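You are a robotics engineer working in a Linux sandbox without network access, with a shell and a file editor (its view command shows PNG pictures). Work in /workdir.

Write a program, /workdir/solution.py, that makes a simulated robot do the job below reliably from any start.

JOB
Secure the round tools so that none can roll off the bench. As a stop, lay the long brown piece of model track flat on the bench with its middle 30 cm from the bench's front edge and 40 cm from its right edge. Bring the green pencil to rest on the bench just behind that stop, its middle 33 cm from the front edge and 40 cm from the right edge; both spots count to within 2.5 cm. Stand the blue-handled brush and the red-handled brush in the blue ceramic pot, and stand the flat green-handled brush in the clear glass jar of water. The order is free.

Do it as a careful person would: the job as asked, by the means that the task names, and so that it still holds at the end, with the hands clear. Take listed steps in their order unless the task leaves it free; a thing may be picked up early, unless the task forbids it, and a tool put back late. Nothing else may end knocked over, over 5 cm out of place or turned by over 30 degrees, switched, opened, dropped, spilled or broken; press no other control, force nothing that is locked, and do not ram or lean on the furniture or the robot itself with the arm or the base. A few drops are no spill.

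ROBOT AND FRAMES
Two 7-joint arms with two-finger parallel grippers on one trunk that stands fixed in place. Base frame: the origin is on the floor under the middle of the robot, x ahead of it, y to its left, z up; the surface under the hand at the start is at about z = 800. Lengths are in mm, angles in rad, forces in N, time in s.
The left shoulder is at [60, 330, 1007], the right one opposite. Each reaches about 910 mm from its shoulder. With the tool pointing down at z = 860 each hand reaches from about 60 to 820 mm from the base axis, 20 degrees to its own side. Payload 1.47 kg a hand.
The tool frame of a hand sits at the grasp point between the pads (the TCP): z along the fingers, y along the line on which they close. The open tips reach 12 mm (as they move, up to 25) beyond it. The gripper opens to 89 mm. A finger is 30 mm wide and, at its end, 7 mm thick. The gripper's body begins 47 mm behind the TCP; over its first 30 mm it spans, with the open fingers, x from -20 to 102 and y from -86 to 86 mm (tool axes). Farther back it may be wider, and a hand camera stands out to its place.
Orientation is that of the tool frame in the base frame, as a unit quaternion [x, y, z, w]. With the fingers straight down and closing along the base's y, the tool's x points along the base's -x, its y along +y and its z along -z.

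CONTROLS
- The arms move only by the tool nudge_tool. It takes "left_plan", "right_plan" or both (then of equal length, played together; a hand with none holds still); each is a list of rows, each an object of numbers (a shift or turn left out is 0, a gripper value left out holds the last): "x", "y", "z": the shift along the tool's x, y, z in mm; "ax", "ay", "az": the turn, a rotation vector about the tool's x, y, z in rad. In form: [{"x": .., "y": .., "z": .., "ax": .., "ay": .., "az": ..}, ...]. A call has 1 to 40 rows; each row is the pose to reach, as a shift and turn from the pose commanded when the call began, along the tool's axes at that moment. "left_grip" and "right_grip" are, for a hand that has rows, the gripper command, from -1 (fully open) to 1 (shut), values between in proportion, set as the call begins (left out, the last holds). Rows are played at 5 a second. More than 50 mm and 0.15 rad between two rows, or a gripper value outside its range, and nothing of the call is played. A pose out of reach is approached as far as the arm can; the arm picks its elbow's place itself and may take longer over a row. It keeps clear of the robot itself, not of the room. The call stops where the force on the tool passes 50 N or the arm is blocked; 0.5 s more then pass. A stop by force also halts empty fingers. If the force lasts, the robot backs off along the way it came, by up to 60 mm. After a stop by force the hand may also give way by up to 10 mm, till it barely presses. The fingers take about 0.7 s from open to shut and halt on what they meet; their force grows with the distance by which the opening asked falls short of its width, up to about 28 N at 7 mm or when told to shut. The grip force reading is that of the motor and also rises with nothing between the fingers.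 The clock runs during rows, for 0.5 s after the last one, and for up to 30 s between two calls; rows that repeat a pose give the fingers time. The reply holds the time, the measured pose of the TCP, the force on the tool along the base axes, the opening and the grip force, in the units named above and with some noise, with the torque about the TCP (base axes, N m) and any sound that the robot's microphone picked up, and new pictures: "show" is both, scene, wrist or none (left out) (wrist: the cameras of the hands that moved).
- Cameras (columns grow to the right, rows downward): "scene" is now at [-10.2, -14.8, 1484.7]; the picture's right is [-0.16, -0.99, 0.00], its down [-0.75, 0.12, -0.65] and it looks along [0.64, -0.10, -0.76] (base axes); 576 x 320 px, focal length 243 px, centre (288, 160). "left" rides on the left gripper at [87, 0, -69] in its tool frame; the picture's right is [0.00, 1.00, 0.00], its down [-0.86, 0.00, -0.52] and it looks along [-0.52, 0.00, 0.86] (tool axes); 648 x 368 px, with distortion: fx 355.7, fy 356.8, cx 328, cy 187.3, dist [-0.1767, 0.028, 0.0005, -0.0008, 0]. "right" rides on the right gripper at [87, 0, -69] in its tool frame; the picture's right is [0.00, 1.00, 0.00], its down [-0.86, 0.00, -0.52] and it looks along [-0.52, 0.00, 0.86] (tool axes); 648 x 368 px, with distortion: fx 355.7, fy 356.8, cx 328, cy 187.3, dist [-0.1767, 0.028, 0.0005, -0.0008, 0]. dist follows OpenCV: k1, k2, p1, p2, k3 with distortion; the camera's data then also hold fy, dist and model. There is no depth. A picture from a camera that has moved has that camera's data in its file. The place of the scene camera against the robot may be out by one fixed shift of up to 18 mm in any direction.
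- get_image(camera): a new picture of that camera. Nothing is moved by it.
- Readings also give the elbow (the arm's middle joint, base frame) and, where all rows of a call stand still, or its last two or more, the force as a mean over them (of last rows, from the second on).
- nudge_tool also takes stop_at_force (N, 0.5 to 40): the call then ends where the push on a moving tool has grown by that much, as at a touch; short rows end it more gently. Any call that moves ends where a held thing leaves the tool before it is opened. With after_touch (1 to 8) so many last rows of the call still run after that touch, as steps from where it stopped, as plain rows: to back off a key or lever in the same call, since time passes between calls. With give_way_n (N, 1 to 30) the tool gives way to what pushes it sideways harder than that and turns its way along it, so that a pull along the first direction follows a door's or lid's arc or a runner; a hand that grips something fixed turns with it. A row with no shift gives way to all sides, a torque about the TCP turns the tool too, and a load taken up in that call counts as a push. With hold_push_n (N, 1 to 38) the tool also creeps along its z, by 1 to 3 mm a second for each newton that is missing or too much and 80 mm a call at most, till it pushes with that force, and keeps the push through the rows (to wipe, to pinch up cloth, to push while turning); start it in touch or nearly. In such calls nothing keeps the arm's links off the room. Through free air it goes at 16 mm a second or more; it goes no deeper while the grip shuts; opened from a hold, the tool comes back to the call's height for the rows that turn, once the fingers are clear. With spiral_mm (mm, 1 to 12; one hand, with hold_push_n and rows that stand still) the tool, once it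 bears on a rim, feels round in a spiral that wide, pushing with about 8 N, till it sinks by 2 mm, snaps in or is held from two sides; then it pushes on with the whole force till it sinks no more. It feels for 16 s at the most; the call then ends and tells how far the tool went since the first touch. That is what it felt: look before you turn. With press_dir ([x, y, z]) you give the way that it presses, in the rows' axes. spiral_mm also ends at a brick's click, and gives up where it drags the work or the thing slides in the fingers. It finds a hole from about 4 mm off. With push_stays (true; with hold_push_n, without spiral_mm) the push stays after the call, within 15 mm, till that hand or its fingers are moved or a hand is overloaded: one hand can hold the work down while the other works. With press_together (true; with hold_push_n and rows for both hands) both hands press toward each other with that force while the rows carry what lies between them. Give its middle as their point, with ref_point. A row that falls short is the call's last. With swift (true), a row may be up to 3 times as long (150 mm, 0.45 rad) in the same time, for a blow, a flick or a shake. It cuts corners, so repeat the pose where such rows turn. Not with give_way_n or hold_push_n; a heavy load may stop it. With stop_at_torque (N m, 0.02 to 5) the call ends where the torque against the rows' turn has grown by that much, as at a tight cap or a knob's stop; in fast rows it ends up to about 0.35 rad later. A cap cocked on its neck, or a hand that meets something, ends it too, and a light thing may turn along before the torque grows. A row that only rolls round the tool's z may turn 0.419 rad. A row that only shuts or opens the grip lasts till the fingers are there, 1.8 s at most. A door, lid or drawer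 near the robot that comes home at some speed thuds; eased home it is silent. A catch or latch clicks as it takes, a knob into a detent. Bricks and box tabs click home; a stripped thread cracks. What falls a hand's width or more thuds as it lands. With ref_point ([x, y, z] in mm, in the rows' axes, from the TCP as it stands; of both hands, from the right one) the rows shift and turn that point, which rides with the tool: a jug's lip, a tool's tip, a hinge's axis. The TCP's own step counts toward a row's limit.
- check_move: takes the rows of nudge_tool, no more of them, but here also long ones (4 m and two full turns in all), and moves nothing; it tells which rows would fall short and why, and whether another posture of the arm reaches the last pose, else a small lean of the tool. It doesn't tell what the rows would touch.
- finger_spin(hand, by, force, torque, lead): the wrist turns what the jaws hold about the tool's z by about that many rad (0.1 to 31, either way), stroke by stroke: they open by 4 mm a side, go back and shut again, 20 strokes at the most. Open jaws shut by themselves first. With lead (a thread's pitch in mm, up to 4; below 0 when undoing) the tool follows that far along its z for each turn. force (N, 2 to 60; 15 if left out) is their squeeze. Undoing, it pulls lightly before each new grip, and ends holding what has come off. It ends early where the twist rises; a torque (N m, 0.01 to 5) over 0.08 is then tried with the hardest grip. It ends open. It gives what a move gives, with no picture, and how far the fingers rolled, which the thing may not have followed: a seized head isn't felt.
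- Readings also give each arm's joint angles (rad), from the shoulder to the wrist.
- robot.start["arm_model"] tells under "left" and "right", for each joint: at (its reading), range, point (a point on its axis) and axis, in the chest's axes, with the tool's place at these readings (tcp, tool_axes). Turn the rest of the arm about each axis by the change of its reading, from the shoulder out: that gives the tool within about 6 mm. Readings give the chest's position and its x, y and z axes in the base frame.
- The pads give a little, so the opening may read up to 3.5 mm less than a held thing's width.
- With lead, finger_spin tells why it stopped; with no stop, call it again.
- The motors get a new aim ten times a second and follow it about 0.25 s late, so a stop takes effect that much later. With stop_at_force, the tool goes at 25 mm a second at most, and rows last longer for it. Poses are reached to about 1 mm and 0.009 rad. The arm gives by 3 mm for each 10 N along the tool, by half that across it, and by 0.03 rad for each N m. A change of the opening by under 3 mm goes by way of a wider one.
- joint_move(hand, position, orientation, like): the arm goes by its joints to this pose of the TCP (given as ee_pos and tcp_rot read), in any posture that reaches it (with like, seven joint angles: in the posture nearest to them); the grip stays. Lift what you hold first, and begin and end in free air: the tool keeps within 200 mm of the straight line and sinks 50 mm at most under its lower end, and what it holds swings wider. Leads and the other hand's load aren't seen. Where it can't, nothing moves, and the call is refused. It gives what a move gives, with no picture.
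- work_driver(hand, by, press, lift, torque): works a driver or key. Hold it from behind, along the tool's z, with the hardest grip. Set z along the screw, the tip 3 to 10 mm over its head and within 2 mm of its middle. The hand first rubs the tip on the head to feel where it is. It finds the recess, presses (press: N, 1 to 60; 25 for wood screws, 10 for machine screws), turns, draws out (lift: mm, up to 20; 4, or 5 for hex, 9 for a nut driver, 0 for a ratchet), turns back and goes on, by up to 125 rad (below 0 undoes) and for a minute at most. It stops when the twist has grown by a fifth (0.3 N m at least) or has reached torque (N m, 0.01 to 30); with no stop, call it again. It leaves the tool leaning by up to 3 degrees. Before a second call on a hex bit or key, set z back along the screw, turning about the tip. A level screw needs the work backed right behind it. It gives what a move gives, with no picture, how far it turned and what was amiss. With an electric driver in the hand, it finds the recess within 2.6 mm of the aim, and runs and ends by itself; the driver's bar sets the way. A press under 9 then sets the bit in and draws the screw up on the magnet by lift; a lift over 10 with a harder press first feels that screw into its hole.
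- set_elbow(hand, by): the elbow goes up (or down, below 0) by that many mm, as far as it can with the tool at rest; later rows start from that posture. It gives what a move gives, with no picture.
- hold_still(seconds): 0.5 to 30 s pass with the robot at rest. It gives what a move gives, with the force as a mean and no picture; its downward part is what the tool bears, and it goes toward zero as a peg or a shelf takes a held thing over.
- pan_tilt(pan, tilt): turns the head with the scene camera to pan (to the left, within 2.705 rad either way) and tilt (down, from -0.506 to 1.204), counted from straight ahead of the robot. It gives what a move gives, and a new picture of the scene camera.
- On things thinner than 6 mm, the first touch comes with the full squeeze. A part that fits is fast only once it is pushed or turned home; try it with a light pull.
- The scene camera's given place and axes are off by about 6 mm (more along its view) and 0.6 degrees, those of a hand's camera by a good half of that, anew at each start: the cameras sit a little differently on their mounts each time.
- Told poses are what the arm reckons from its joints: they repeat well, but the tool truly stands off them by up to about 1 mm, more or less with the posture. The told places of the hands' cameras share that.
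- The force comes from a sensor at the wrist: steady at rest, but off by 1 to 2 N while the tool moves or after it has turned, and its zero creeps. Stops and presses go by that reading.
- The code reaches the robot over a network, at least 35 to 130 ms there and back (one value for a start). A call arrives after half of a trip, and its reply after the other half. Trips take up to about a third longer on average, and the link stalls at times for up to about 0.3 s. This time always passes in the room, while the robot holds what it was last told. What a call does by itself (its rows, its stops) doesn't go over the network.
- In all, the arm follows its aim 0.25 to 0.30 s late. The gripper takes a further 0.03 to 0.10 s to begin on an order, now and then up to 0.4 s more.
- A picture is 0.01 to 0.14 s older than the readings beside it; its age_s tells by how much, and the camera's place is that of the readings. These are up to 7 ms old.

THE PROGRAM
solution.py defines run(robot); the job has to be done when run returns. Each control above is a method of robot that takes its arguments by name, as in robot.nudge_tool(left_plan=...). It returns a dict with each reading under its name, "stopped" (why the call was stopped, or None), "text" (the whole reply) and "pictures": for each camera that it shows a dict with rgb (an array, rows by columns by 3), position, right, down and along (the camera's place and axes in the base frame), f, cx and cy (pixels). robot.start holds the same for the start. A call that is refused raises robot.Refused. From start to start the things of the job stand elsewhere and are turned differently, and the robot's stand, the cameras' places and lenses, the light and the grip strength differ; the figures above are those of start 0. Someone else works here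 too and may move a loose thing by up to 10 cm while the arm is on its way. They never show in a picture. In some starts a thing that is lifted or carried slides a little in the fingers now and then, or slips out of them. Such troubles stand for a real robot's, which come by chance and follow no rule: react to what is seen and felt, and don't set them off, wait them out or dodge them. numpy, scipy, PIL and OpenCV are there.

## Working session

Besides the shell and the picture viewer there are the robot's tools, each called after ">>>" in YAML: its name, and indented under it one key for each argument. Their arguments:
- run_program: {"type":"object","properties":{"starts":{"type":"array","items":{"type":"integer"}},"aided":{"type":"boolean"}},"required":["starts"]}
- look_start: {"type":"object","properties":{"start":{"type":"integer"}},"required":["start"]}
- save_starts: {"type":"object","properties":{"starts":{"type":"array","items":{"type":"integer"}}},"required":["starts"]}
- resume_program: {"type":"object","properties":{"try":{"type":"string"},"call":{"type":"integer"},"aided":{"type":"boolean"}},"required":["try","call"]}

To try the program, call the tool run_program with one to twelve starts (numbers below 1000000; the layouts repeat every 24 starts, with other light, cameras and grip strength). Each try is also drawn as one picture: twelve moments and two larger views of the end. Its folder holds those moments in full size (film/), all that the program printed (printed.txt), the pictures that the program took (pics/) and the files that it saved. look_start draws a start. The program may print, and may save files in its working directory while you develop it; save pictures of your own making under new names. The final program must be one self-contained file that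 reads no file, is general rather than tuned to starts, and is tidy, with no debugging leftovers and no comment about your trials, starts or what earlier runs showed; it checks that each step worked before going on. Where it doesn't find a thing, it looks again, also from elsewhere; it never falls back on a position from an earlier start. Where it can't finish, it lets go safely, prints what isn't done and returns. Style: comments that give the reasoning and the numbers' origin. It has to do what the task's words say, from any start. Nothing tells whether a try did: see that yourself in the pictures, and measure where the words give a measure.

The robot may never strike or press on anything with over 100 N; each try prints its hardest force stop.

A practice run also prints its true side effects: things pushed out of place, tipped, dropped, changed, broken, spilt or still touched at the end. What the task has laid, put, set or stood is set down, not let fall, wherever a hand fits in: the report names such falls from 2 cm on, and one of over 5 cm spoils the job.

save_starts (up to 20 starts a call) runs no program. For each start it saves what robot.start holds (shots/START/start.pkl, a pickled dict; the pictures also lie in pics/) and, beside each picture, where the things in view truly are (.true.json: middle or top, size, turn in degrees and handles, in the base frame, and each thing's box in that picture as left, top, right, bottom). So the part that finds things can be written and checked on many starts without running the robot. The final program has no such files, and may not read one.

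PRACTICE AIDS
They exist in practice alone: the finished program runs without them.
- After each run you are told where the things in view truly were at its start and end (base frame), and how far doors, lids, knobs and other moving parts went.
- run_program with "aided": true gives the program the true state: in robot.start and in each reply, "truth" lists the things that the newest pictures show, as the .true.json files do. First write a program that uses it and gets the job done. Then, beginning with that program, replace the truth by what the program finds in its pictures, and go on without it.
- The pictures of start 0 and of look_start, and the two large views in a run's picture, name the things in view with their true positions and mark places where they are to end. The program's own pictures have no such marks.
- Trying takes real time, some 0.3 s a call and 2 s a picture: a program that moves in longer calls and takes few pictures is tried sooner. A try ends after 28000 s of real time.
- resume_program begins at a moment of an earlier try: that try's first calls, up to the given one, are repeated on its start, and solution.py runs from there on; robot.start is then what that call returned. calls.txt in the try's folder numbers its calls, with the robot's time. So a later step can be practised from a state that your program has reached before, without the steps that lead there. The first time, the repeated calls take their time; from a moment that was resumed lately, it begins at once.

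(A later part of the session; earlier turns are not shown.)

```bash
            fits.append((next(iter(sightings(view, kind, self.bench)), None), view))
        (aside, side_view), (rod, view) = fits
        if rod is None:
            del self.rods[kind]
            raise Setback("it is no longer there")
        if aside is not None and np.linalg.norm(aside.middle - rod.middle) < 25 and aside.along @ rod.along > 0.95:
            rod = with_slope(rod, view, aside, side_view)
        if kind is TRACK and rod.along @ expected.along < 0:        # its ends are alike
            rod = Rod(kind, rod.at(kind.length), -rod.along, rod.score)
        self.rods[kind] = rod
        if np.linalg.norm((rod.middle - expected.middle)[:2]) > 25 or rod.along @ expected.along < 0.95:
            raise Setback("it has moved")
        return rod

    def take(self, grasp, kind):
        hand, hands = grasp.hand, self.hands
        rod = self.look_closely(grasp, kind)
        hover = shifted(grasp.pose(rod), HOVER * UP)
        hands.move(hand, [shifted(hover, 60 * UP)])
        if hands.feel(hand, [hover], 5, 6):
            raise Setback("the hand met something on its way down")
        # The last look is from too near to judge the length; it centres the fingers and shows a late move.
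        near = fit_lying(hands.view(hand), kind, rod.middle, [rod.yaw], np.arange(-30, 31, 3.0), np.arcsin(rod.along[2]))
        shift = near.middle - rod.middle
        if near.score < 0.4 or np.linalg.norm(shift) > 15:
            raise Setback("it is not between the fingers")
        rod = Rod(kind, rod.foot + shift - (shift @ rod.along) * rod.along, rod.along, rod.score)
        pose = grasp.pose(rod)
        # A thin thing on the bench is only gripped well with the tips right down on it, so feel for the bench.
        height = tip_height(pose, grasp.opening)
        bottom = shifted(pose, -5 * UP) if height < 2.5 else pose
        touched = hands.feel(hand, [shifted(pose, 16 * UP), shifted(pose, 7 * UP)], 4, 5) or hands.feel(hand, [bottom], 1.5, 3)
        if touched and hands.pose(hand)[2, 3] > pose[2, 3] + 4.5:       # the mat is 2 mm thick
            raise Setback("the fingers came down on something")
        hands.grip(hand, 0)
        if not self.grips(hand, kind):
            raise Setback("the fingers shut on the wrong width")
        held = rod.moved(np.linalg.inv(hands.pose(hand)))
        held.foot[1], held.along = 0, unit(held.along * (1, 0, 1))      # the fingers have centred it
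        self.held[hand] = held
        del self.rods[kind]
        hands.move(hand, [shifted(hands.pose(hand), HOVER * UP)], step=8)
        self.check_grip(hand)

    def grips(self, hand, kind):
        """The opening may read 3.5 mm low, and handles taper."""
        return 2 * kind.radius - 6 < self.hands.opening(hand) < 2 * kind.radius + 4

    def check_grip(self, hand):
        if not self.grips(hand, self.held[hand].kind):
            raise Setback("it slipped out of the fingers")

    # ----- delivering

    def carry(self, hand, ways, room):
        """Brings the held thing to the start of the first of the deliveries that the arm can make."""
        held = self.held[hand]
        for way in ways[:14]:
            route = room.route(hand, self.hands.pose(hand), way.approach, self.hands.opening(hand), held)
            if route and self.hands.can(hand, route, *([pose] for pose in way.way())):
                self.hands.move(hand, route, step=32)
                self.check_grip(hand)
                return way
        raise Setback("there is no way to put it there")

    def lay(self, hand, ways):
        """Lowers the held thing until it bears on the bench, lets go and measures where it lies."""
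        hands, held = self.hands, self.held[hand]
        kind = held.kind
        way = self.carry(hand, ways, self.room())
        touched = hands.feel(hand, [way.approach, way.entry], 5, 6)
        self.check_grip(hand)
        # What hangs askew in the fingers touches early; a firmer push sets it level.
        for force in (3, 8):
            if touched and hands.pose(hand)[2, 3] < way.final[2, 3] + 6:
                break
            touched = hands.feel(hand, [shifted(way.final, -6 * UP)], 1.5, force)
        if hands.pose(hand)[2, 3] > way.final[2, 3] + 12:
            raise Setback("it came down on something")
        rod = self.let_go(hand)
        hands.move(hand, [shifted(hands.pose(hand), 30 * UP)], step=10)
        self.travel(hand, look_pose(way.final[:3, :3], rod.middle, LOOK_DISTANCE), 2 * kind.radius + 24)
        seen = sightings(hands.view(hand), kind, self.bench)
        if not seen:
            del self.rods[kind]
            raise Setback("it is not where it was laid")
        self.rods[kind] = seen[0]

    def let_go(self, hand):
        held = self.held.pop(hand)
        self.rods[held.kind] = held.moved(self.hands.pose(hand))
        self.hands.grip(hand, self.hands.opening(hand) + PLAY)
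        return self.rods[held.kind]

    def aim(self, hand):
        """From just short of the vessel, measures it and the brush in the fingers.  Gives the delivery
        for what it sees, or None if the hand has to come again because the vessel has moved."""
        held, tool = self.held[hand], self.hands.pose(hand)
        kind, name = held.kind, held.kind.vessel
        view = self.hands.view(hand)
        now = find_held(view, tool, held)
        if now.score > 0.4:
            self.held[hand] = held = now
        x, y = grid(*[np.arange(-132, 133, 4.0)] * 2)
        centre = find_vessel([view], VESSELS[name], self.vessels[name] + np.stack([x, y, 0 * x], -1), 4)
        if centre is None:
            raise Setback(f"the {name} is not in sight")
        shift, self.vessels[name] = centre - self.vessels[name], centre
        for other in self.standing:
            if other.vessel == name:
                self.rods[other].foot += shift
        if np.linalg.norm(shift) > 25:
            return None
        yaw = held.moved(tool).yaw
        ways = standings(self.room(), hand, held, [p for p in self.places(kind) if abs(wrap(p[0] - yaw)) < 0.3])
        return min((way for way in ways if np.isfinite(way.cost)), key=lambda way: way.cost, default=None)

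    def stand(self, hand):
        """Lowers the held brush to the floor of its vessel, lets it lean on the rim and looks at it."""
        hands, kind = self.hands, self.held[hand].kind
        for _ in range(3):
            ways = self.deliveries(self.room(), hand, self.held[hand], self.places(kind))
            self.carry(hand, ways, self.room(wary_of=kind.vessel))
            way = self.aim(hand)
            if way is None:
                continue
            over = shifted(way.entry, 12 * UP)
            hands.move(hand, [over], step=15, turn=0.06)
            touched = hands.feel(hand, [way.entry, shifted(way.final, 12 * UP)], 3, 3)
            touched = touched or hands.feel(hand, [shifted(way.final, -9 * UP)], 1.5, 2.5)
            self.check_grip(hand)
            if hands.pose(hand)[2, 3] < way.final[2, 3] + 14:
                break
            hands.move(hand, [over], step=10)       # it stopped on the rim or on the other brush
        else:
            raise Setback(f"it does not go into the {kind.vessel}")
        self.let_go(hand)
        self.standing.add(kind)
        hands.move(hand, [way.away], step=12)
        centre, views = self.vessels[kind.vessel], []
        above = look_pose(way.away[:3, :3], centre + 100 * UP, LOOK_DISTANCE + 30)
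        for aside in (-50, 50):
            pose = shifted(above, aside * above[:3, 1])
            way = self.room().route(hand, hands.pose(hand), pose, 60)
            if way:
                hands.play({hand: way}, opening=60)
            views.append(hands.view(hand))
        for other in [other for other in self.standing if other.vessel == kind.vessel]:
            rod = find_standing(views, other, centre)
            if rod is not None:
                self.rods[other] = rod
            elif other is kind:
                self.standing.remove(kind)
                del self.rods[kind]
                raise Setback(f"it is not seen standing in the {kind.vessel}")

    # ----- the whole

    def in_the_way(self, kind):
        """Another long thing that lies on this one's spot, if there is one."""
        if kind.spot:
            spot = cKDTree(self.bench.point(kind.spot[0], kind.spot[1] + np.linspace(-0.5, 0.5, 24) * kind.length))
            for other, rod in self.rods.items():
                if other is not kind and not self.done(other) and spot.query(rod.points())[0].min() < 35:
                    return other
        return None

    def handle(self, kind):
        """Brings a thing to its goal, or, if no arm can do that in one go, to a place from which one can."""
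        grasp = self.choose(kind, direct=True)
        direct = grasp is not None
        grasp = grasp or self.choose(kind, direct=False)
        if grasp is None:
            raise Setback("no grasp can be reached")
        hand = grasp.hand
        self.rest("left" if hand == "right" else "right")
        self.take(grasp, kind)
        if not direct:
            self.put_aside(hand)
        elif kind.vessel:
            self.stand(hand)
        else:
            self.lay(hand, self.deliveries(self.room(), hand, self.held[hand], None))

    def put_aside(self, hand):
        self.lay(hand, self.stopovers(self.room(), hand, self.held[hand], self.hands.pose(hand)[:3, 3]))

    def free_hands(self):
        """After a setback: what is still held is laid down, and the fingers are lifted clear."""
        for hand in SIDE:
            held = self.held.get(hand)
            if held is not None and self.grips(hand, held.kind):
                try:
                    self.put_aside(hand)
                except Setback as setback:
                    print(f"Laying the {held.kind.name} aside: {setback}.")
            if hand in self.held and self.grips(hand, held.kind):       # then right here, on whatever is below
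                self.hands.feel(hand, [shifted(self.hands.pose(hand), (BENCH_Z - self.hands.pose(hand)[2, 3]) * UP)], 3, 3)
                self.let_go(hand)
            self.held.pop(hand, None)
            pose = self.hands.pose(hand)
            if pose[2, 3] < BENCH_Z + 100:
                if self.hands.opening(hand) < 22:
                    self.hands.grip(hand, self.hands.opening(hand) + PLAY)
                self.hands.play({hand: [shifted(pose, 70 * UP)]}, step=15)

    def next_kind(self):
        """Track and pencil come first, while no brush sticks up in the hands' way; but what lies on a
        spot comes before the thing that belongs there."""
        ready = [kind for kind in KINDS if kind in self.rods and not self.done(kind) and self.failures[kind] < 7
                 and (kind.spot or kind.vessel in self.vessels)]
        if not ready:
            return None
        blocker = self.in_the_way(ready[0])
        return blocker if blocker in ready else ready[0]

    def look_again(self):
        for hand in SIDE:
            if self.hands.pose(hand)[2, 3] < 1060:
                self.rest(hand)
        self.survey()

    def work(self):
        """Goes on until a fresh survey shows that all is done, or that nothing more can be done."""
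        self.survey()
        fresh, moves = True, 0
        while moves < 30:
            kind = self.next_kind()
            if kind is None and fresh:
                return
            if kind is not None:
                fresh, moves = False, moves + 1
                try:
                    self.handle(kind)
                    continue
                except (Setback, self.robot.Refused) as setback:
                    print(f"The {kind.name}: {setback}.")
                    self.failures[kind] += 1
                    self.free_hands()
            self.look_again()
            fresh = True


def run(robot):
    job = Job(robot)
    try:
        job.work()
    except (Setback, robot.Refused) as setback:
        print(f"Giving up: {setback}.")
        job.free_hands()
    for hand in SIDE:
        job.rest(hand)
    undone = [kind.name for kind in KINDS if not job.done(kind)]
    print("Not done: " + ", ".join(undone) + "." if undone else "All five things are in place.")
E
sed -i 's/def camera_correction(views, tools):/def camera_correction(views, tool):/; s/tip = apply(tools\[0\],/tip = apply(tool,/' b_see.py
cat > ../dev/dbg.py <<'E'


# ===== development instrumentation (never part of the final file) =====
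import pickle, time, traceback, functools
np.set_printoptions(precision=1, suppress=True, linewidth=200)
_NAME={'track':'long model track','pencil':'pencil','green-handled brush':'flat paintbrush','blue-handled brush':'round paintbrush','red-handled brush':'stubby paintbrush','pot':'stick pot','jar':'rinse jar'}
_LOG=open('log.txt','w'); _TR={}; _SHOTS=[]; _N=[0]; _CTX=[]
def _log(*a): print(*a,file=_LOG,flush=True)
class _Spy:
    def __init__(s,r): s._r=r; s.start=r.start; s.Refused=r.Refused; s._note(r.start); s.job=None
    def _note(s,r):
        for t in r.get('truth',[]): _TR[t['name']]=t
    def __getattr__(s,name):
        def call(**k):
            _N[0]+=1
            try: r=getattr(s._r,name)(**k)
            except s.Refused as e: _log(f'  #{_N[0]} {name} REFUSED {e}'); raise
            s._note(r)
            if name=='check_move': _log(f'  #{_N[0]} check',[x for x in k],r['text'][:230].replace('(1 is at the shoulder)',''))
            elif name=='get_image':
                h=k['camera']; j=s.job
                _SHOTS.append(dict(n=_N[0],hand=h,pic=r['pictures'][h],tool=j.hands.pose(h),opening=j.hands.opening(h),corr=j.hands.correction[h].copy(),truth=r.get('truth'),ctx=list(_CTX),held={a:(b.kind.name,b.foot.copy(),b.along.copy()) for a,b in j.held.items()}))
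                _log(f'  #{_N[0]} image',h)
            else:
                for h in SIDE:
                    if h+'_plan' in k or k.get('hand')==h:
                        _log(f'  #{_N[0]} {name[:5]} {h} n{len(k.get(h+"_plan",[]))} t{r["t"]} p{r[h+"_ee_pos"]} w{r[h+"_grip_width"]} F{r[h+"_force"]} q{np.round(r[h+"_joint angles"],1)} m{arm_shape(h,make_pose(r[h+"_ee_pos"],Rotation.from_quat(r[h+"_tcp_rot"]).as_matrix()))[1]:.1f} ez{r[h+"_elbow"][2]:.0f}',(r['stopped'] or '')[:150].replace('the force on the tool changed by as much as was asked','TOUCH').split('; the commanded')[0],*[f'{a}={b}' for a,b in r.items() if 'sound' in a or 'hear' in a])
            return r
        return call
def _rod(r):
    if r is None: return 'None'
    t=_TR.get(_NAME[r.kind.name]); o=f'{r.kind.name} mid{r.middle} yaw{np.degrees(r.yaw):.0f} pitch{np.degrees(np.arcsin(r.along[2])):.0f} s{r.score:.2f}'
    return o+(f' ERR{r.middle-t["centre"]} true yaw{t["yaw"]} tilt{t["tilt"]}' if t else '')
def _trace(cls,name,after=None):
    f=getattr(cls,name)
    @functools.wraps(f)
    def g(self,*a,**k):
        _log('>',name,*[getattr(x,'name',x) for x in a if isinstance(x,(Kind,str,bool,Grasp))],k or ''); _CTX.append(name); t=time.process_time()
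        try: r=f(self,*a,**k)
        except Setback as e: _log('! SETBACK in',name,e); raise
        finally: _CTX.pop()
        if after: after(self,r,*a)
        if time.process_time()-t>3: _log('<',name,f'cpu {time.process_time()-t:.1f}')
        return r
    setattr(cls,name,g)
def _state(j,*_):
    _log('= bench',j.bench.corner,round(np.degrees(j.bench.yaw),1),'corr',j.hands.correction)
    for r in j.rods.values(): _log('=',_rod(r),'STANDING' if r.kind in j.standing else '')
    for n,c in j.vessels.items(): _log('=',n,c,*(['ERR',(c-_TR[_NAME[n]]['centre'])[:2]] if _NAME[n] in _TR else []))
def _heldnow(j,h):
    if h in j.held: _log('= held',j.held[h].foot,j.held[h].along*100,_rod(j.held[h].moved(j.hands.pose(h))))
_trace(Job,'survey',_state); _trace(Job,'choose',lambda j,r,*a:_log('= chose',r)); _trace(Job,'look_closely',lambda j,r,*a:_log('=',_rod(r)))
_trace(Job,'take',lambda j,r,g,k:_heldnow(j,g.hand)); _trace(Job,'lay',_state); _trace(Job,'stand',_state); _trace(Job,'rest'); _trace(Job,'carry',lambda j,r,*a:_log('= cost',round(r.cost,2),'final',r.final[:3,3],r.final[:3,2]*100))
_trace(Job,'aim',lambda j,r,h:(_heldnow(j,h),_log('= vessels',j.vessels,'final',r and r.final[:3,3]))); _trace(Job,'let_go'); _trace(Job,'free_hands'); _trace(Job,'handle')
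_run=run; _init=Job.__init__
def _init2(self,robot): robot.job=self; _init(self,robot)
Job.__init__=_init2
def run(robot):
    try: _run(_Spy(robot))
    except BaseException: _log(traceback.format_exc()); raise
    finally: pickle.dump(_SHOTS,open('shots.pkl','wb'))
E
cat > ../build.sh <<'E'
#!/bin/sh
cd /workdir; cat src/a_head.py src/b_see.py src/c_move.py src/d_plan.py src/e_job.py > solution.py
[ "$1" = dbg ] && cat dev/dbg.py >> solution.py
python3 -m py_compile solution.py && wc -l solution.py
E
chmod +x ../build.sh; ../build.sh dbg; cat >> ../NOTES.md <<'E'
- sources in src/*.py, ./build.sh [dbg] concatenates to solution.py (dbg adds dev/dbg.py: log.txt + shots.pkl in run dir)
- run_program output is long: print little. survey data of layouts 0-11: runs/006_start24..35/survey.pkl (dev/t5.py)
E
cd ../dev; cat > t6.py <<'E'
exec(open('../solution.py').read().split('# ===== development')[0])
T=make_pose([374.6,111.3,1150.7],tool_axes(np.pi)); print(arm_shape('left',T))
T=make_pose([361.6,-150.1,1183.1],tool_axes(np.pi)); print(arm_shape('right',T))
print(arm_shape('left',rest_pose('left')))
rod=Rod(BLUE_BRUSH,np.array([400,0,804.]),heading(0.5))
for t in (0,.65,-.3):
  for f in (1,-1):
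    g=Grasp('right',f,t,98,32); P=g.pose(rod); h=rod.moved(np.linalg.inv(P)); print(t,f,P[:3,3].round(1),P[:3,0].round(2),P[:3,2].round(2),h.at(98).round(1),h.foot.round(1),tip_height(P,32))
E
python3 t6.py
```

```text
1408 solution.py
(np.float64(1.0), np.float64(-2.336792214977244), array([ 321.91261459,  166.07261559, 1397.7       ]), array([ 0.6912255 , -0.71858242,  0.07646313]))
(np.float64(1.0), np.float64(-2.3803777218377276), array([ 306.57611526, -202.52491877, 1430.1       ]), array([0.71145732, 0.67785276, 0.18532165]))
(np.float64(1.0), np.float64(0.2626380614877037), array([ 193.7413952,  558.9023544, 1377.       ]), array([0.73933126, 0.67150771, 0.04966563]))
0 1 [486.   47.  824.6] [-0.88 -0.48  0.  ] [ 0.  0. -1.] [ 0.  -0.  20.6] [98.  -0.  20.6] 0.0
0 -1 [486.   47.  824.6] [0.88 0.48 0.  ] [ 0.  0. -1.] [ 0.   0.  20.6] [-98.    0.   20.6] 0.0
0.65 1 [488.6  48.4 828.7] [-0.7  -0.38  0.61] [-0.53 -0.29 -0.8 ] [-12.6  -0.   21.4] [65.4  0.  80.7] 0.0
0.65 -1 [483.4  45.6 828.7] [0.7  0.38 0.61] [ 0.53  0.29 -0.8 ] [-12.6  -0.   21.4] [-90.6  -0.  -37.9] 0.0
-0.3 1 [492.2  50.4 827.9] [-0.84 -0.46 -0.3 ] [ 0.26  0.14 -0.96] [13.8  0.  20.8] [107.4   0.   -8.2] 0.0
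-0.3 -1 [479.8  43.6 827.9] [ 0.84  0.46 -0.3 ] [-0.26 -0.14 -0.96] [13.8 -0.  20.8] [-79.8  -0.   49.8] 0.0
```

```bash
cd /workdir && ls && cat build.sh && wc -l src/*.py && cat src/a_head.py
```

```text
__pycache__
build.sh
dev
pics
runs
shots
solution.py
src
start0
#!/bin/sh
cd /workdir; cat src/a_head.py src/b_see.py src/c_move.py src/d_plan.py src/e_job.py > solution.py
[ "$1" = dbg ] && cat dev/dbg.py >> solution.py
python3 -m py_compile solution.py && wc -l solution.py
  135 src/a_head.py
  379 src/b_see.py
  207 src/c_move.py
  150 src/d_plan.py
  476 src/e_job.py
 1347 total
"""Secure the round tools on the hobby bench.

The hand cameras survey the bench: its front and right edges, the five long things, the pot, the
jar and the height of whatever else stands there.  The track and the pencil are then laid on their
spots and the brushes are stood in their vessels.  Each thing is looked at again just before it is
taken and just after it is let go, and a last survey decides whether anything has to be redone.

Lengths are in mm, angles in rad, forces in N, all in the base frame unless "tool" is said.
"""
from dataclasses import dataclass

import cv2
import numpy as np
from scipy import ndimage
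from scipy.spatial import cKDTree
from scipy.spatial.transform import Rotation

UP = np.array([0.0, 0.0, 1.0])
BENCH_Z = 800.0                 # given height of the bench top; grasps feel for the exact one
SIDE = {"left": 1, "right": -1}

# Colours are (log red/green, log blue/green) less the same for the bench's wood, which takes out
# exposure, shadow and colour cast.  The values are medians measured on pictures of the materials.
WOOD, MAT, STEEL = (0.0, 0.0), (0.62, 0.76), (-0.15, 0.26)
GREEN, OLIVE, BLUE, RED = (-0.58, -0.17), (-0.37, -0.24), (-0.46, 0.68), (0.56, 0.17)
ERASER, GLAZE, WATER = (0.21, 0.23), (-0.47, 0.39), (-0.17, 0.13)


@dataclass(frozen=True)
class Kind:
    """A long thing.  Places on it are counted from its foot, the end that goes down in a vessel."""
    name: str
    length: float
    radius: float               # half its greatest width
    height: float               # of its axis over the bench
    paint: tuple                # colour by which it is spotted; None for the track, which is just dark
    parts: tuple                # (from, to, colour) as measured in close-up pictures
    hold_at: float              # where it is gripped
    vessel: str = None          # where it is to stand, or else ...
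    spot: tuple = None          # ... where it is to lie: from the front edge, from the right edge


# Brushes stand on their handles in the dry pot, so that the bristles keep their shape; the one for
# the water goes in head first.  They are held near their balance point, on the thick part of the
# handle, and high enough for the fingers to stay about 20 mm over the vessel's rim.
TRACK = Kind("track", 174, 8, 2, None, ((0, 174, None),), 87, spot=(300, 400))
PENCIL = Kind("pencil", 172, 4, 4, GREEN, ((0, 10, ERASER), (10, 24, STEEL), (24, 157, GREEN)), 86,
              spot=(330, 400))
FLAT_BRUSH = Kind("green-handled brush", 190, 5, 6, OLIVE, ((0, 46, STEEL), (46, 190, OLIVE)), 112, "jar")
BLUE_BRUSH = Kind("blue-handled brush", 180, 4, 4, BLUE, ((0, 132, BLUE), (132, 164, STEEL)), 98, "pot")
RED_BRUSH = Kind("red-handled brush", 170, 4.5, 4, RED, ((0, 121, RED), (121, 156, STEEL)), 96, "pot")
KINDS = (TRACK, PENCIL, FLAT_BRUSH, BLUE_BRUSH, RED_BRUSH)


@dataclass(frozen=True)
class Vessel:
    """A pot or jar; heights are over the bench."""
    name: str
    radius: float               # outside
    bore: float                 # radius inside
    rim: float
    floor: float
    colour: tuple
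    seen_radius: float          # the coloured cylinder that pictures show of it: ...
    seen_from: float            # ... the pot's mouth (its glazed outside mirrors the bench) ...
    seen_to: float              # ... or the water in the jar (the glass is all but invisible)


VESSELS = {"pot": Vessel("pot", 29, 24, 65, 4, GLAZE, 28.5, 65, 65),
           "jar": Vessel("jar", 35, 29, 84, 6, WATER, 32.5, 0, 50)}


@dataclass
class Rod:
    """Where a long thing is."""
    kind: Kind
    foot: np.ndarray
    along: np.ndarray           # unit vector from the foot to the other end
    score: float = 0.0          # how well it fits the pictures, about 1 at best

    def at(self, distance):
        return self.foot + np.multiply.outer(distance, self.along)

    @property
    def middle(self):
        return self.at(self.kind.length / 2)

    @property
    def yaw(self):
        return np.arctan2(self.along[1], self.along[0])

    def points(self):
        return self.at(np.linspace(0, self.kind.length, 24))

    def moved(self, by):
        return Rod(self.kind, apply(by, self.foot), by[:3, :3] @ self.along, self.score)


def unit(v):
    return v / np.maximum(np.linalg.norm(v, axis=-1, keepdims=True), 1e-9)


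def heading(yaw, pitch=0.0):
    yaw, pitch = np.broadcast_arrays(yaw, pitch)
    return np.stack([np.cos(yaw) * np.cos(pitch), np.sin(yaw) * np.cos(pitch), np.sin(pitch)], -1)


def wrap(angle):
    return (angle + np.pi) % (2 * np.pi) - np.pi


def make_pose(position, axes):
    pose = np.eye(4)
    pose[:3, :3], pose[:3, 3] = axes, position
    return pose


def shifted(pose, by):
    return make_pose(pose[:3, 3] + by, pose[:3, :3])


def apply(pose, points):
    return points @ pose[:3, :3].T + pose[:3, 3]


def grid(*axes):
    """All combinations of the given values, as one flat array for each."""
    return [a.ravel() for a in np.meshgrid(*axes, indexing="ij")]


def finger_reach(opening):
    """How far the tips stand beyond the TCP: 12 mm when open, 25 at most, 24 when shut (by touch)."""
    return 25.0 - (opening - 20.0) ** 2 / 370.0
```

```bash
cd /workdir && cat src/b_see.py
```

```text
# ---------------------------------------------------------------------------------------------
# Seeing

def likeness(colour, to, spread):
    """1 where a colour is the given one, falling to 0 around `spread` away from it."""
    return np.exp(-((colour[..., 0] - to[0]) ** 2 + (colour[..., 1] - to[1]) ** 2) / spread ** 2)


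class View:
    """One picture with its camera, to be read at points of the base frame."""

    def __init__(self, picture, tool=None, opening=None, correction=(0, 0, 0)):
        self.axes = np.array([picture["right"], picture["down"], picture["along"]], float)
        self.eye = np.asarray(picture["position"], float) + np.asarray(correction) @ self.axes
        self.focal = np.array([picture["f"], picture.get("fy", picture["f"])])
        self.centre = np.array([picture["cx"], picture["cy"]])
        self.dist = np.asarray(picture.get("dist", np.zeros(5)), float)
        # The added 8 grey levels keep grain in the dark from looking like colour.
        log = np.log(cv2.GaussianBlur(np.asarray(picture["rgb"], np.float32), (0, 0), 0.7) + 8)
        colour = np.dstack([log[..., 0] - log[..., 1], log[..., 2] - log[..., 1], log.mean(-1)])
        wood = np.array([0.24, -0.29, 4.8], np.float32)         # its usual look
        wooden = likeness(colour, wood, 0.2) > 0.4
        if wooden.mean() > 0.05:
            wood = np.median(colour[wooden], axis=0)
        self.colour = colour - wood                             # two colour channels and log brightness
        self.open = np.ones(colour.shape[:2], np.uint8)         # 0 where the own fingers are in the way
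        if tool is not None:
            self._mask_fingers(tool, opening)

    def _mask_fingers(self, tool, opening):
        tip = finger_reach(opening)
        for side in (-1, 1):
            for thickness, start, end in ((10, 3, -25), (17, -19, -45), (30, -38, -55)):
                corners = grid((-15, 17), side * (opening / 2 + np.array([-1, thickness])),
                               (tip + start, tip + end))
                pixels, _ = self.project(apply(tool, np.stack(corners, -1)))
                cv2.fillConvexPoly(self.open, cv2.convexHull(pixels.astype(np.int32)), 0)

    def project(self, points):
        """Pixels of points, and whether they lie in the picture."""
        local = (points - self.eye) @ self.axes.T
        depth = np.maximum(local[..., 2], 10.0)
        x, y = local[..., 0] / depth, local[..., 1] / depth
        r2 = np.minimum(x * x + y * y, 3.0)
        k1, k2, p1, p2, k3 = self.dist
        gain = 1 + r2 * (k1 + r2 * (k2 + r2 * k3))
        pixels = np.stack([x * gain + 2 * p1 * x * y + p2 * (r2 + 2 * x * x),
                           y * gain + 2 * p2 * x * y + p1 * (r2 + 2 * y * y)], -1) * self.focal + self.centre
        inside = ((pixels >= 0) & (pixels <= np.array(self.open.shape[::-1]) - 1)).all(-1)
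        return pixels, inside & (local[..., 2] > 10) & (r2 < 3.0)

    def read(self, points, layer=None):
        """Colours (or values of a layer of the picture's size) at points, and whether these are in sight."""
        pixels, inside = self.project(points)
        layer = self.colour if layer is None else layer
        count = inside.size
        table = np.zeros((-(-count // 1024) * 1024, 2), np.float32)     # remap wants a picture's shape
        table[:count] = pixels.reshape(-1, 2)
        table = table.reshape(-1, 1024, 2)
        values = cv2.remap(layer, table, None, cv2.INTER_LINEAR).reshape(-1, *layer.shape[2:])[:count]
        in_sight = cv2.remap(self.open, table, None, cv2.INTER_NEAREST).ravel()[:count] > 0
        return values.reshape(inside.shape + layer.shape[2:]), inside & in_sight.reshape(inside.shape)

    def at_height(self, point, z):
        """The point at height z that covers the given one in this picture."""
        return self.eye + (point - self.eye) * ((z - self.eye[2]) / (point[2] - self.eye[2]))


def camera_correction(views, tool):
    """Shift of a hand camera on its mount (along its own axes), from where it sees the shut fingertips."""
    brightest = np.max([view.colour[..., 2] for view in views], axis=0)     # only the fingers stay dark
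    tip = apply(tool, np.array([15.0, 0.0, finger_reach(0)]))
    column, row = views[0].project(tip)[0]
    left, top = int(column) - 70, int(row) - 45
    patch = brightest[top:top + 75, left:left + 141]
    dark = patch < (np.percentile(patch, 5) + np.median(patch)) / 2
    labels, _ = ndimage.label(dark)
    widest = np.bincount(labels[-1][labels[-1] > 0], minlength=1).argmax()
    fingers = (labels == widest) & dark
    rows = np.flatnonzero(fingers.sum(1) > 20)
    if len(rows) < 8:
        return np.zeros(3)
    seen = np.array([left + np.nonzero(fingers[rows[2]:rows[2] + 12])[1].mean(), top + rows[0] - 0.5])
    shift = (np.array([column, row]) - seen) / views[0].focal * ((tip - views[0].eye) @ views[0].axes[2])
    return np.append(shift, 0) if np.abs(shift).max() < 11 else np.zeros(3)     # thrice the stated error


class Bench:
    """The bench's front right corner and its directions."""

    def __init__(self, corner, yaw):
        self.corner, self.yaw = corner, yaw
        self.back, self.left = heading(yaw), heading(yaw + np.pi / 2)

    def point(self, from_front, from_right):
        return self.corner + np.multiply.outer(from_front, self.back) + np.multiply.outer(from_right, self.left)

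    def inset(self, points):
        """How far points lie inside the nearer of the two edges."""
        return np.minimum((points - self.corner) @ self.back, (points - self.corner) @ self.left)


def find_edge(view, outward, turns):
    """The longest straight border, facing about `outward`, with bright wood inside and something else
    outside: (its length, its outward yaw, a point on it)."""
    below = np.append(view.eye[:2], BENCH_Z)
    offsets, run = np.arange(-100.0, 330.0, 2.0), np.arange(-400.0, 401.0, 8.0)
    best = (0.0, outward, below)
    for yaw in outward + turns:
        normal, tangent = heading(yaw), heading(yaw + np.pi / 2)
        colour, ok = view.read(below + offsets[:, None, None] * normal + run[:, None] * tangent)
        # The floor is wood too, but darker.  A thing lying on the bench has bench again beyond it.
        wood = likeness(colour, WOOD, 0.16) * np.clip((colour[..., 2] + 0.7) / 0.3, 0, 1) * ok
        rows = np.arange(10, len(offsets) - 12)
        step = [np.maximum((colour[rows - 2, :, 2] - colour[rows + gap, :, 2]) / 0.3,
                           (wood[rows - 2] - wood[rows + gap]) / 0.7) for gap in (2, 12)]
        evidence = np.clip(np.minimum(*step), 0, 1) * wood[rows - 2] * wood[rows - 10] * ok[rows + 2]
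        support = ndimage.uniform_filter1d(evidence.sum(1), 3) * 8
        k = support.argmax()
        if support[k] > best[0]:
            where = evidence[k] @ run / max(evidence[k].sum(), 1e-6)
            best = (support[k], yaw, below + offsets[rows[k]] * normal + where * tangent)
    return best


def agreed_edge(edges):
    """The weighted mean of the largest group of sightings that agree within 15 mm."""
    edges = [edge for edge in edges if edge[0] > 90]
    groups = [[e for e in edges if abs((e[2] - point) @ heading(yaw)) < 15] for _, yaw, point in edges]
    if not groups:
        return None
    lengths, yaws, points = map(np.array, zip(*max(groups, key=lambda group: sum(e[0] for e in group))))
    return np.average(yaws, weights=lengths ** 2), np.average(points, axis=0, weights=lengths)


def find_bench(views):
    """The front edge is long and gives the bench's turn; the right edge is square to it."""
    front = agreed_edge([find_edge(view, np.pi, np.radians(np.arange(-20, 20.1, 1))) for view in views])
    if front is None:
        return None
    yaw = front[0] - np.pi
    right = agreed_edge([find_edge(view, yaw - np.pi / 2, np.radians([-1, 0, 1])) for view in views])
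    if right is None:
        return None
    back = heading(yaw)
    return Bench(right[1] + ((front[1] - right[1]) @ back) * back, yaw)


def rod_scores(view, kind, feet, alongs, start=0.0):
    """How well the picture shows the thing, from `start` on, at each of many places: the mean evidence
    (1 is a perfect fit; hidden stretches count as a little) and the share of it that is in sight."""
    places = np.concatenate([np.arange(a + 1.5, b, 3.0) for a, b, _ in kind.parts])
    colours = [colour for a, b, colour in kind.parts for _ in np.arange(a + 1.5, b, 3.0)]
    keep = places >= start
    centres = feet[:, None] + places[keep, None] * alongs[:, None]
    across = unit(np.cross(alongs[:, None], centres - view.eye))
    middle, ok = view.read(centres)
    if kind.paint is None:
        middle = (middle + sum(view.read(centres + side * 5 * across)[0] for side in (-1, 1))) / 3
    else:
        expected = np.array(colours, np.float32)[keep]
        painted = (expected == np.float32(kind.paint)).all(1)
    evidence, judged = np.ones(ok.shape), np.zeros(ok.shape, bool)
    for side in (-1, 1):
        beside, seen = view.read(centres + side * (kind.radius + 4) * across)
        change = middle - beside
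        if kind.paint is None:      # dark sleepers with wood showing between them
            fit = np.clip(-change[..., 2] / 0.4, 0, 1) * likeness(middle, (-0.03, 0.09), 0.3)
            fit *= np.maximum(likeness(beside, WOOD, 0.25), likeness(beside, MAT, 0.4))
        else:
            # Blur mixes a thin thing with its background, so its colour lies on the line from the
            # background's to its own: evidence is how far along that line, if it keeps near it.
            line = expected - beside[..., :2]
            size = np.maximum(np.linalg.norm(line, axis=-1), 0.15)
            share = (change[..., :2] * line).sum(-1) / size ** 2
            astray = np.linalg.norm(change[..., :2] - np.clip(share, 0, 1.25)[..., None] * line, axis=-1)
            fit = np.clip(share / 0.8, 0, 1) * np.exp(-(astray / (0.06 + 0.22 * size)) ** 2)
            glint = np.clip(change[..., 2] / 0.3, 0, 1) * likeness(middle, (-0.24, 0.27), 0.15)
            fit = np.maximum(fit, 0.6 * glint * painted)
        evidence = np.where(seen, np.minimum(evidence, fit), evidence)
        judged |= seen
    ok &= judged
    return np.where(ok, evidence, 0.2).mean(1), ok.mean(1)


def fit_lying(view, kind, middle, yaws, slides, pitch=0.0):
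    """The best fit near a guess for a thing whose lower end rests on the bench, from coarse to fine."""
    middle = view.at_height(middle, BENCH_Z + kind.height + abs(np.sin(pitch)) * kind.length / 2)
    best = None
    for yaw in yaws:
        centre = middle
        for slide, aside, turn in ((slides, np.arange(-3, 3.1, 1.5), np.arange(-0.06, 0.061, 0.03)),
                                   (np.arange(-6, 6.1, 2), np.arange(-2, 2.1, 1), np.arange(-0.03, 0.031, 0.015)),
                                   (np.arange(-2, 2.1, 1), np.arange(-1, 1.1, 0.5), np.arange(-0.01, 0.011, 0.005))):
            slide, aside, turn = grid(slide, aside, turn)
            centres = centre + slide[:, None] * heading(yaw + turn) + aside[:, None] * heading(yaw + np.pi / 2)
            alongs = heading(yaw + turn, pitch)
            scores, _ = rod_scores(view, kind, centres - alongs * kind.length / 2, alongs)
            k = scores.argmax()
            centre, yaw = centres[k], yaw + turn[k]
        if best is None or scores[k] > best.score:
            best = Rod(kind, centre - alongs[k] * kind.length / 2, alongs[k], scores[k])
    return best


def streaks(view, kind, bench):
    """Middles and yaws of the longest narrow patches of the thing's colour, in a map of the bench."""
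    cell = 1.5
    below = np.append(view.eye[:2], BENCH_Z + kind.height)
    x, y = np.meshgrid(*[np.arange(-480, 480, cell)] * 2, indexing="ij")
    ground = below + np.stack([x, y, 0 * x], -1)
    colour, ok = view.read(ground)
    ok &= bench.inset(ground) > -25
    if kind.paint is None:
        light = cv2.GaussianBlur(np.where(ok, colour[..., 2], -1), (0, 0), 1.3)
        dark = cv2.morphologyEx(light, cv2.MORPH_BLACKHAT, np.ones((19, 19))) > 0.25
        mask = ndimage.binary_opening(dark & ok & (likeness(colour, WOOD, 0.3) > 0.4), np.ones((5, 5)))
    else:
        mask = ok & (likeness(colour, kind.paint, 0.26) > 0.4)
    labels, _ = ndimage.label(mask, np.ones((3, 3)))
    found = []
    for label, box in enumerate(ndimage.find_objects(labels), 1):
        points = ground[box][labels[box] == label]
        if len(points) > 25:
            spread, directions = np.linalg.eigh(np.cov(points[:, :2].T))
            width, length = np.sqrt(12 * np.maximum(spread, 0))
            if length > 22 and width < min(3 * kind.radius + 4, length / 2.5):
                found.append((length, points.mean(0), np.arctan2(directions[1, 1], directions[0, 1])))
    return [streak[1:] for streak in sorted(found, key=lambda streak: -streak[0])[:3]]


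def sightings(view, kind, bench):
    """Places where this picture shows the thing lying, the best first."""
    rods = []
    for middle, yaw in streaks(view, kind, bench):
        yaws, slides = (yaw, yaw + np.pi), np.arange(-84, 85, 6.0)
        rod = fit_lying(view, kind, middle, yaws, slides)
        if rod.score < 0.45 or bench.inset(rod.middle) < 0:
            continue
        if kind in (PENCIL, FLAT_BRUSH):        # both are green: the better fit says which this is
            twin = FLAT_BRUSH if kind is PENCIL else PENCIL
            if fit_lying(view, twin, middle, yaws, slides).score > rod.score:
                continue
        rods.append(rod)
    return sorted(rods, key=lambda rod: -rod.score)


def find_lying(views, kind, bench):
    """The thing where most pictures agree on it, as the clearest and nearest of them shows it."""
    seen = [(rod, view) for view in views for rod in sightings(view, kind, bench)]
    groups = [[(rod, view) for rod, view in seen if np.linalg.norm(rod.middle - other.middle) < 35]
              for other, _ in seen]
    if not groups:
        return None
    group = max(groups, key=lambda members: sum(rod.score ** 3 for rod, _ in members))
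    return max(group, key=lambda m: m[0].score - np.linalg.norm(m[0].middle - m[1].eye) / 1500)[0]


def with_slope(rod, view, other_rod, other_view):
    """A thing with one end propped up seems to turn as the camera moves sideways.  From two fits that
    took it to be level, finds the slope at which they agree, and fits the first picture with that."""
    def ends(level, seen_in, pitch):
        rise = np.sin(pitch) * level.kind.length
        return [seen_in.at_height(end, level.foot[2] + max(0, lift))
                for end, lift in ((level.foot, -rise), (level.at(level.kind.length), rise))]

    def yaw_of(foot, top):
        return np.arctan2(top[1] - foot[1], top[0] - foot[0])

    pitch = min(np.arange(-50, 51) * 0.01,
                key=lambda p: abs(wrap(yaw_of(*ends(rod, view, p)) - yaw_of(*ends(other_rod, other_view, p)))))
    if abs(pitch) < 0.055:      # no more than a tapered handle and the noise of the fits give
        return rod
    foot, top = ends(rod, view, pitch)
    return fit_lying(view, rod.kind, (foot + top) / 2, [yaw_of(foot, top)], np.arange(-24, 25, 3.0), pitch)


def find_standing(views, kind, centre):
    """The best fit for a brush that reaches the vessel's floor and sticks out of its mouth."""
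    vessel = VESSELS[kind.vessel]
    depth = vessel.rim - vessel.floor
    views = [view for view in views if view.read(centre + (vessel.rim + 30) * UP)[1]]

    def best_of(yaw, lean, aside, ahead):
        alongs = heading(yaw, np.pi / 2 - lean)
        feet = (centre + vessel.floor * UP + aside[:, None] * heading(yaw + np.pi / 2)
                + (ahead - depth * np.tan(lean) / 2)[:, None] * heading(yaw))
        each = [rod_scores(view, kind, feet, alongs, start=depth * 1.25)[0] for view in views]
        scores = np.sort(each, axis=0)[-2:].mean(0)     # two pictures have to agree
        k = scores.argmax()
        return (yaw[k], lean[k], aside[k], ahead[k]), Rod(kind, feet[k], alongs[k], scores[k])

    if len(views) < 2:
        return None
    found, rod = best_of(*grid(np.arange(0, 6.28, 0.06), np.arange(0.15, 0.76, 0.06), np.arange(-12, 13, 4.0), 0.0))
    for steps in ((0.04, 0.03, 2.0, 3.0), (0.015, 0.012, 1.0, 1.5)):
        found, rod = best_of(*grid(*[value + step * np.arange(-2, 3) for value, step in zip(found, steps)]))
    return rod if rod.score > 0.45 else None


def find_held(view, tool, held):
    """How a thing lies in the hand now.  Only the end on the camera's side is in sight, so the fit
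    explains a shift of that end as a slide along the thing's length."""
    slide, aside, turn = grid(np.arange(-50, 51, 2.0), np.arange(-3, 3.1, 1.5), np.arange(-0.04, 0.041, 0.02))
    alongs = unit(held.along + np.outer(turn, (0, 1, 0)))
    feet = held.at(held.kind.hold_at) + np.outer(aside, (0, 1, 0)) - (held.kind.hold_at - slide)[:, None] * alongs
    scores, shares = rod_scores(view, held.kind, apply(tool, feet), alongs @ tool[:3, :3].T)
    k = scores.argmax()
    return Rod(held.kind, feet[k], alongs[k], (scores[k] - 0.2 * (1 - shares[k])) / max(shares[k], 0.1))


def vessel_scores(view, vessel, centres):
    """For each place on the bench: the vessel's colour inside its outline less that just outside,
    and the share of the outline that is in sight."""
    if vessel.name == "jar":    # water dulls the red of whatever is behind it
        layer = np.clip(-view.colour[..., 0] / 0.11, 0, 1) * np.minimum(1, 2 * likeness(view.colour, WATER, 0.17))
    else:
        layer = np.minimum(1, 1.5 * likeness(view.colour, vessel.colour, 0.22))
    rays = heading(np.arange(24) * np.pi / 12)
    facing = (view.eye - centres) @ rays.T > vessel.seen_radius     # there the outline is the lower circle
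    axis = centres[:, None] + np.where(facing, vessel.seen_from, vessel.seen_to)[..., None] * UP
    inner, ok = view.read(axis + (vessel.seen_radius - 2.5) * rays, layer)
    deep, ok_deep = view.read(axis + vessel.seen_radius * 0.6 * rays, layer)
    outer, ok_outer = view.read(axis + (vessel.seen_radius + 3) * rays, layer)
    ok &= ok_deep & ok_outer
    return ((0.7 * inner + 0.3 * deep - outer) * ok).mean(1), ok.mean(1)


def find_vessel(views, vessel, centres, step):
    """The best of the given places (`step` apart) over all pictures, refined in each that shows it."""
    total = sum(np.maximum(vessel_scores(view, vessel, centres)[0], 0) ** 2 for view in views)
    guess = centres[total.argmax()]
    x, y = grid(*[np.arange(-step - 8, step + 8.1)] * 2)
    near = guess + np.stack([x, y, 0 * x], -1)
    fits = []
    for view in views:
        scores, _ = vessel_scores(view, vessel, near)
        if scores.max() > 0.4:
            fits.append((scores.max() ** 2 / np.linalg.norm(view.eye - guess) ** 2, near[scores.argmax()]))
    if not fits:
        return None
    weights, places = zip(*fits)
    return np.average(places, axis=0, weights=weights)


class Relief:
    """An upper bound on the height of whatever stands on the bench.  Space through which a camera
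    has seen bare wood or mat is empty; the rest of each column is taken to be full."""
    CELL, TOP = 8.0, 330.0

    def __init__(self, bench):
        x, y = np.meshgrid(np.arange(100, 1050, self.CELL), np.arange(-620, 850, self.CELL), indexing="ij")
        self.ground = np.stack([x, y, np.full_like(x, BENCH_Z)], -1)
        self.levels = np.concatenate([np.arange(3, 120, 6.0), np.arange(130, self.TOP + 1, 25.0)])
        self.height = np.where(bench.inset(self.ground) > 8, self.TOP, 0.0)

    def carve(self, view):
        bare = np.maximum(likeness(view.colour, WOOD, 0.13), likeness(view.colour, MAT, 0.25)) > 0.4
        bare = cv2.morphologyEx((bare & (view.colour[..., 2] > -1.3)).astype(np.uint8), cv2.MORPH_CLOSE, np.ones((3, 3)))
        bare = cv2.erode(bare, np.ones((7, 7))).astype(np.float32)      # allows for the camera's error
        todo = self.height > 0
        values, ok = view.read(self.ground[todo][:, None] + self.levels[:, None] * UP, bare)
        empty = ok & (values > 0.5)
        lowest = np.where(empty.any(1), self.levels[empty.argmax(1)] - self.levels[0], self.TOP)
        self.height[todo] = np.minimum(self.height[todo], lowest)

    def forget(self, points, radius):
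        """Takes out a thing whose shape is known."""
        near = cKDTree(np.atleast_2d(points)[:, :2]).query(self.ground[..., :2])[0] < radius
        self.height[near] = 0

    def points(self):
        """Points all over the top and the sides of what is left."""
        lower = ndimage.minimum_filter(self.height, 3)
        drop = np.arange(0, self.TOP, self.CELL)
        i, j, k = np.nonzero((self.height[..., None] - drop >= np.maximum(lower, 3)[..., None]))
        return self.ground[i, j] + (self.height[i, j] - drop[k])[:, None] * UP
```

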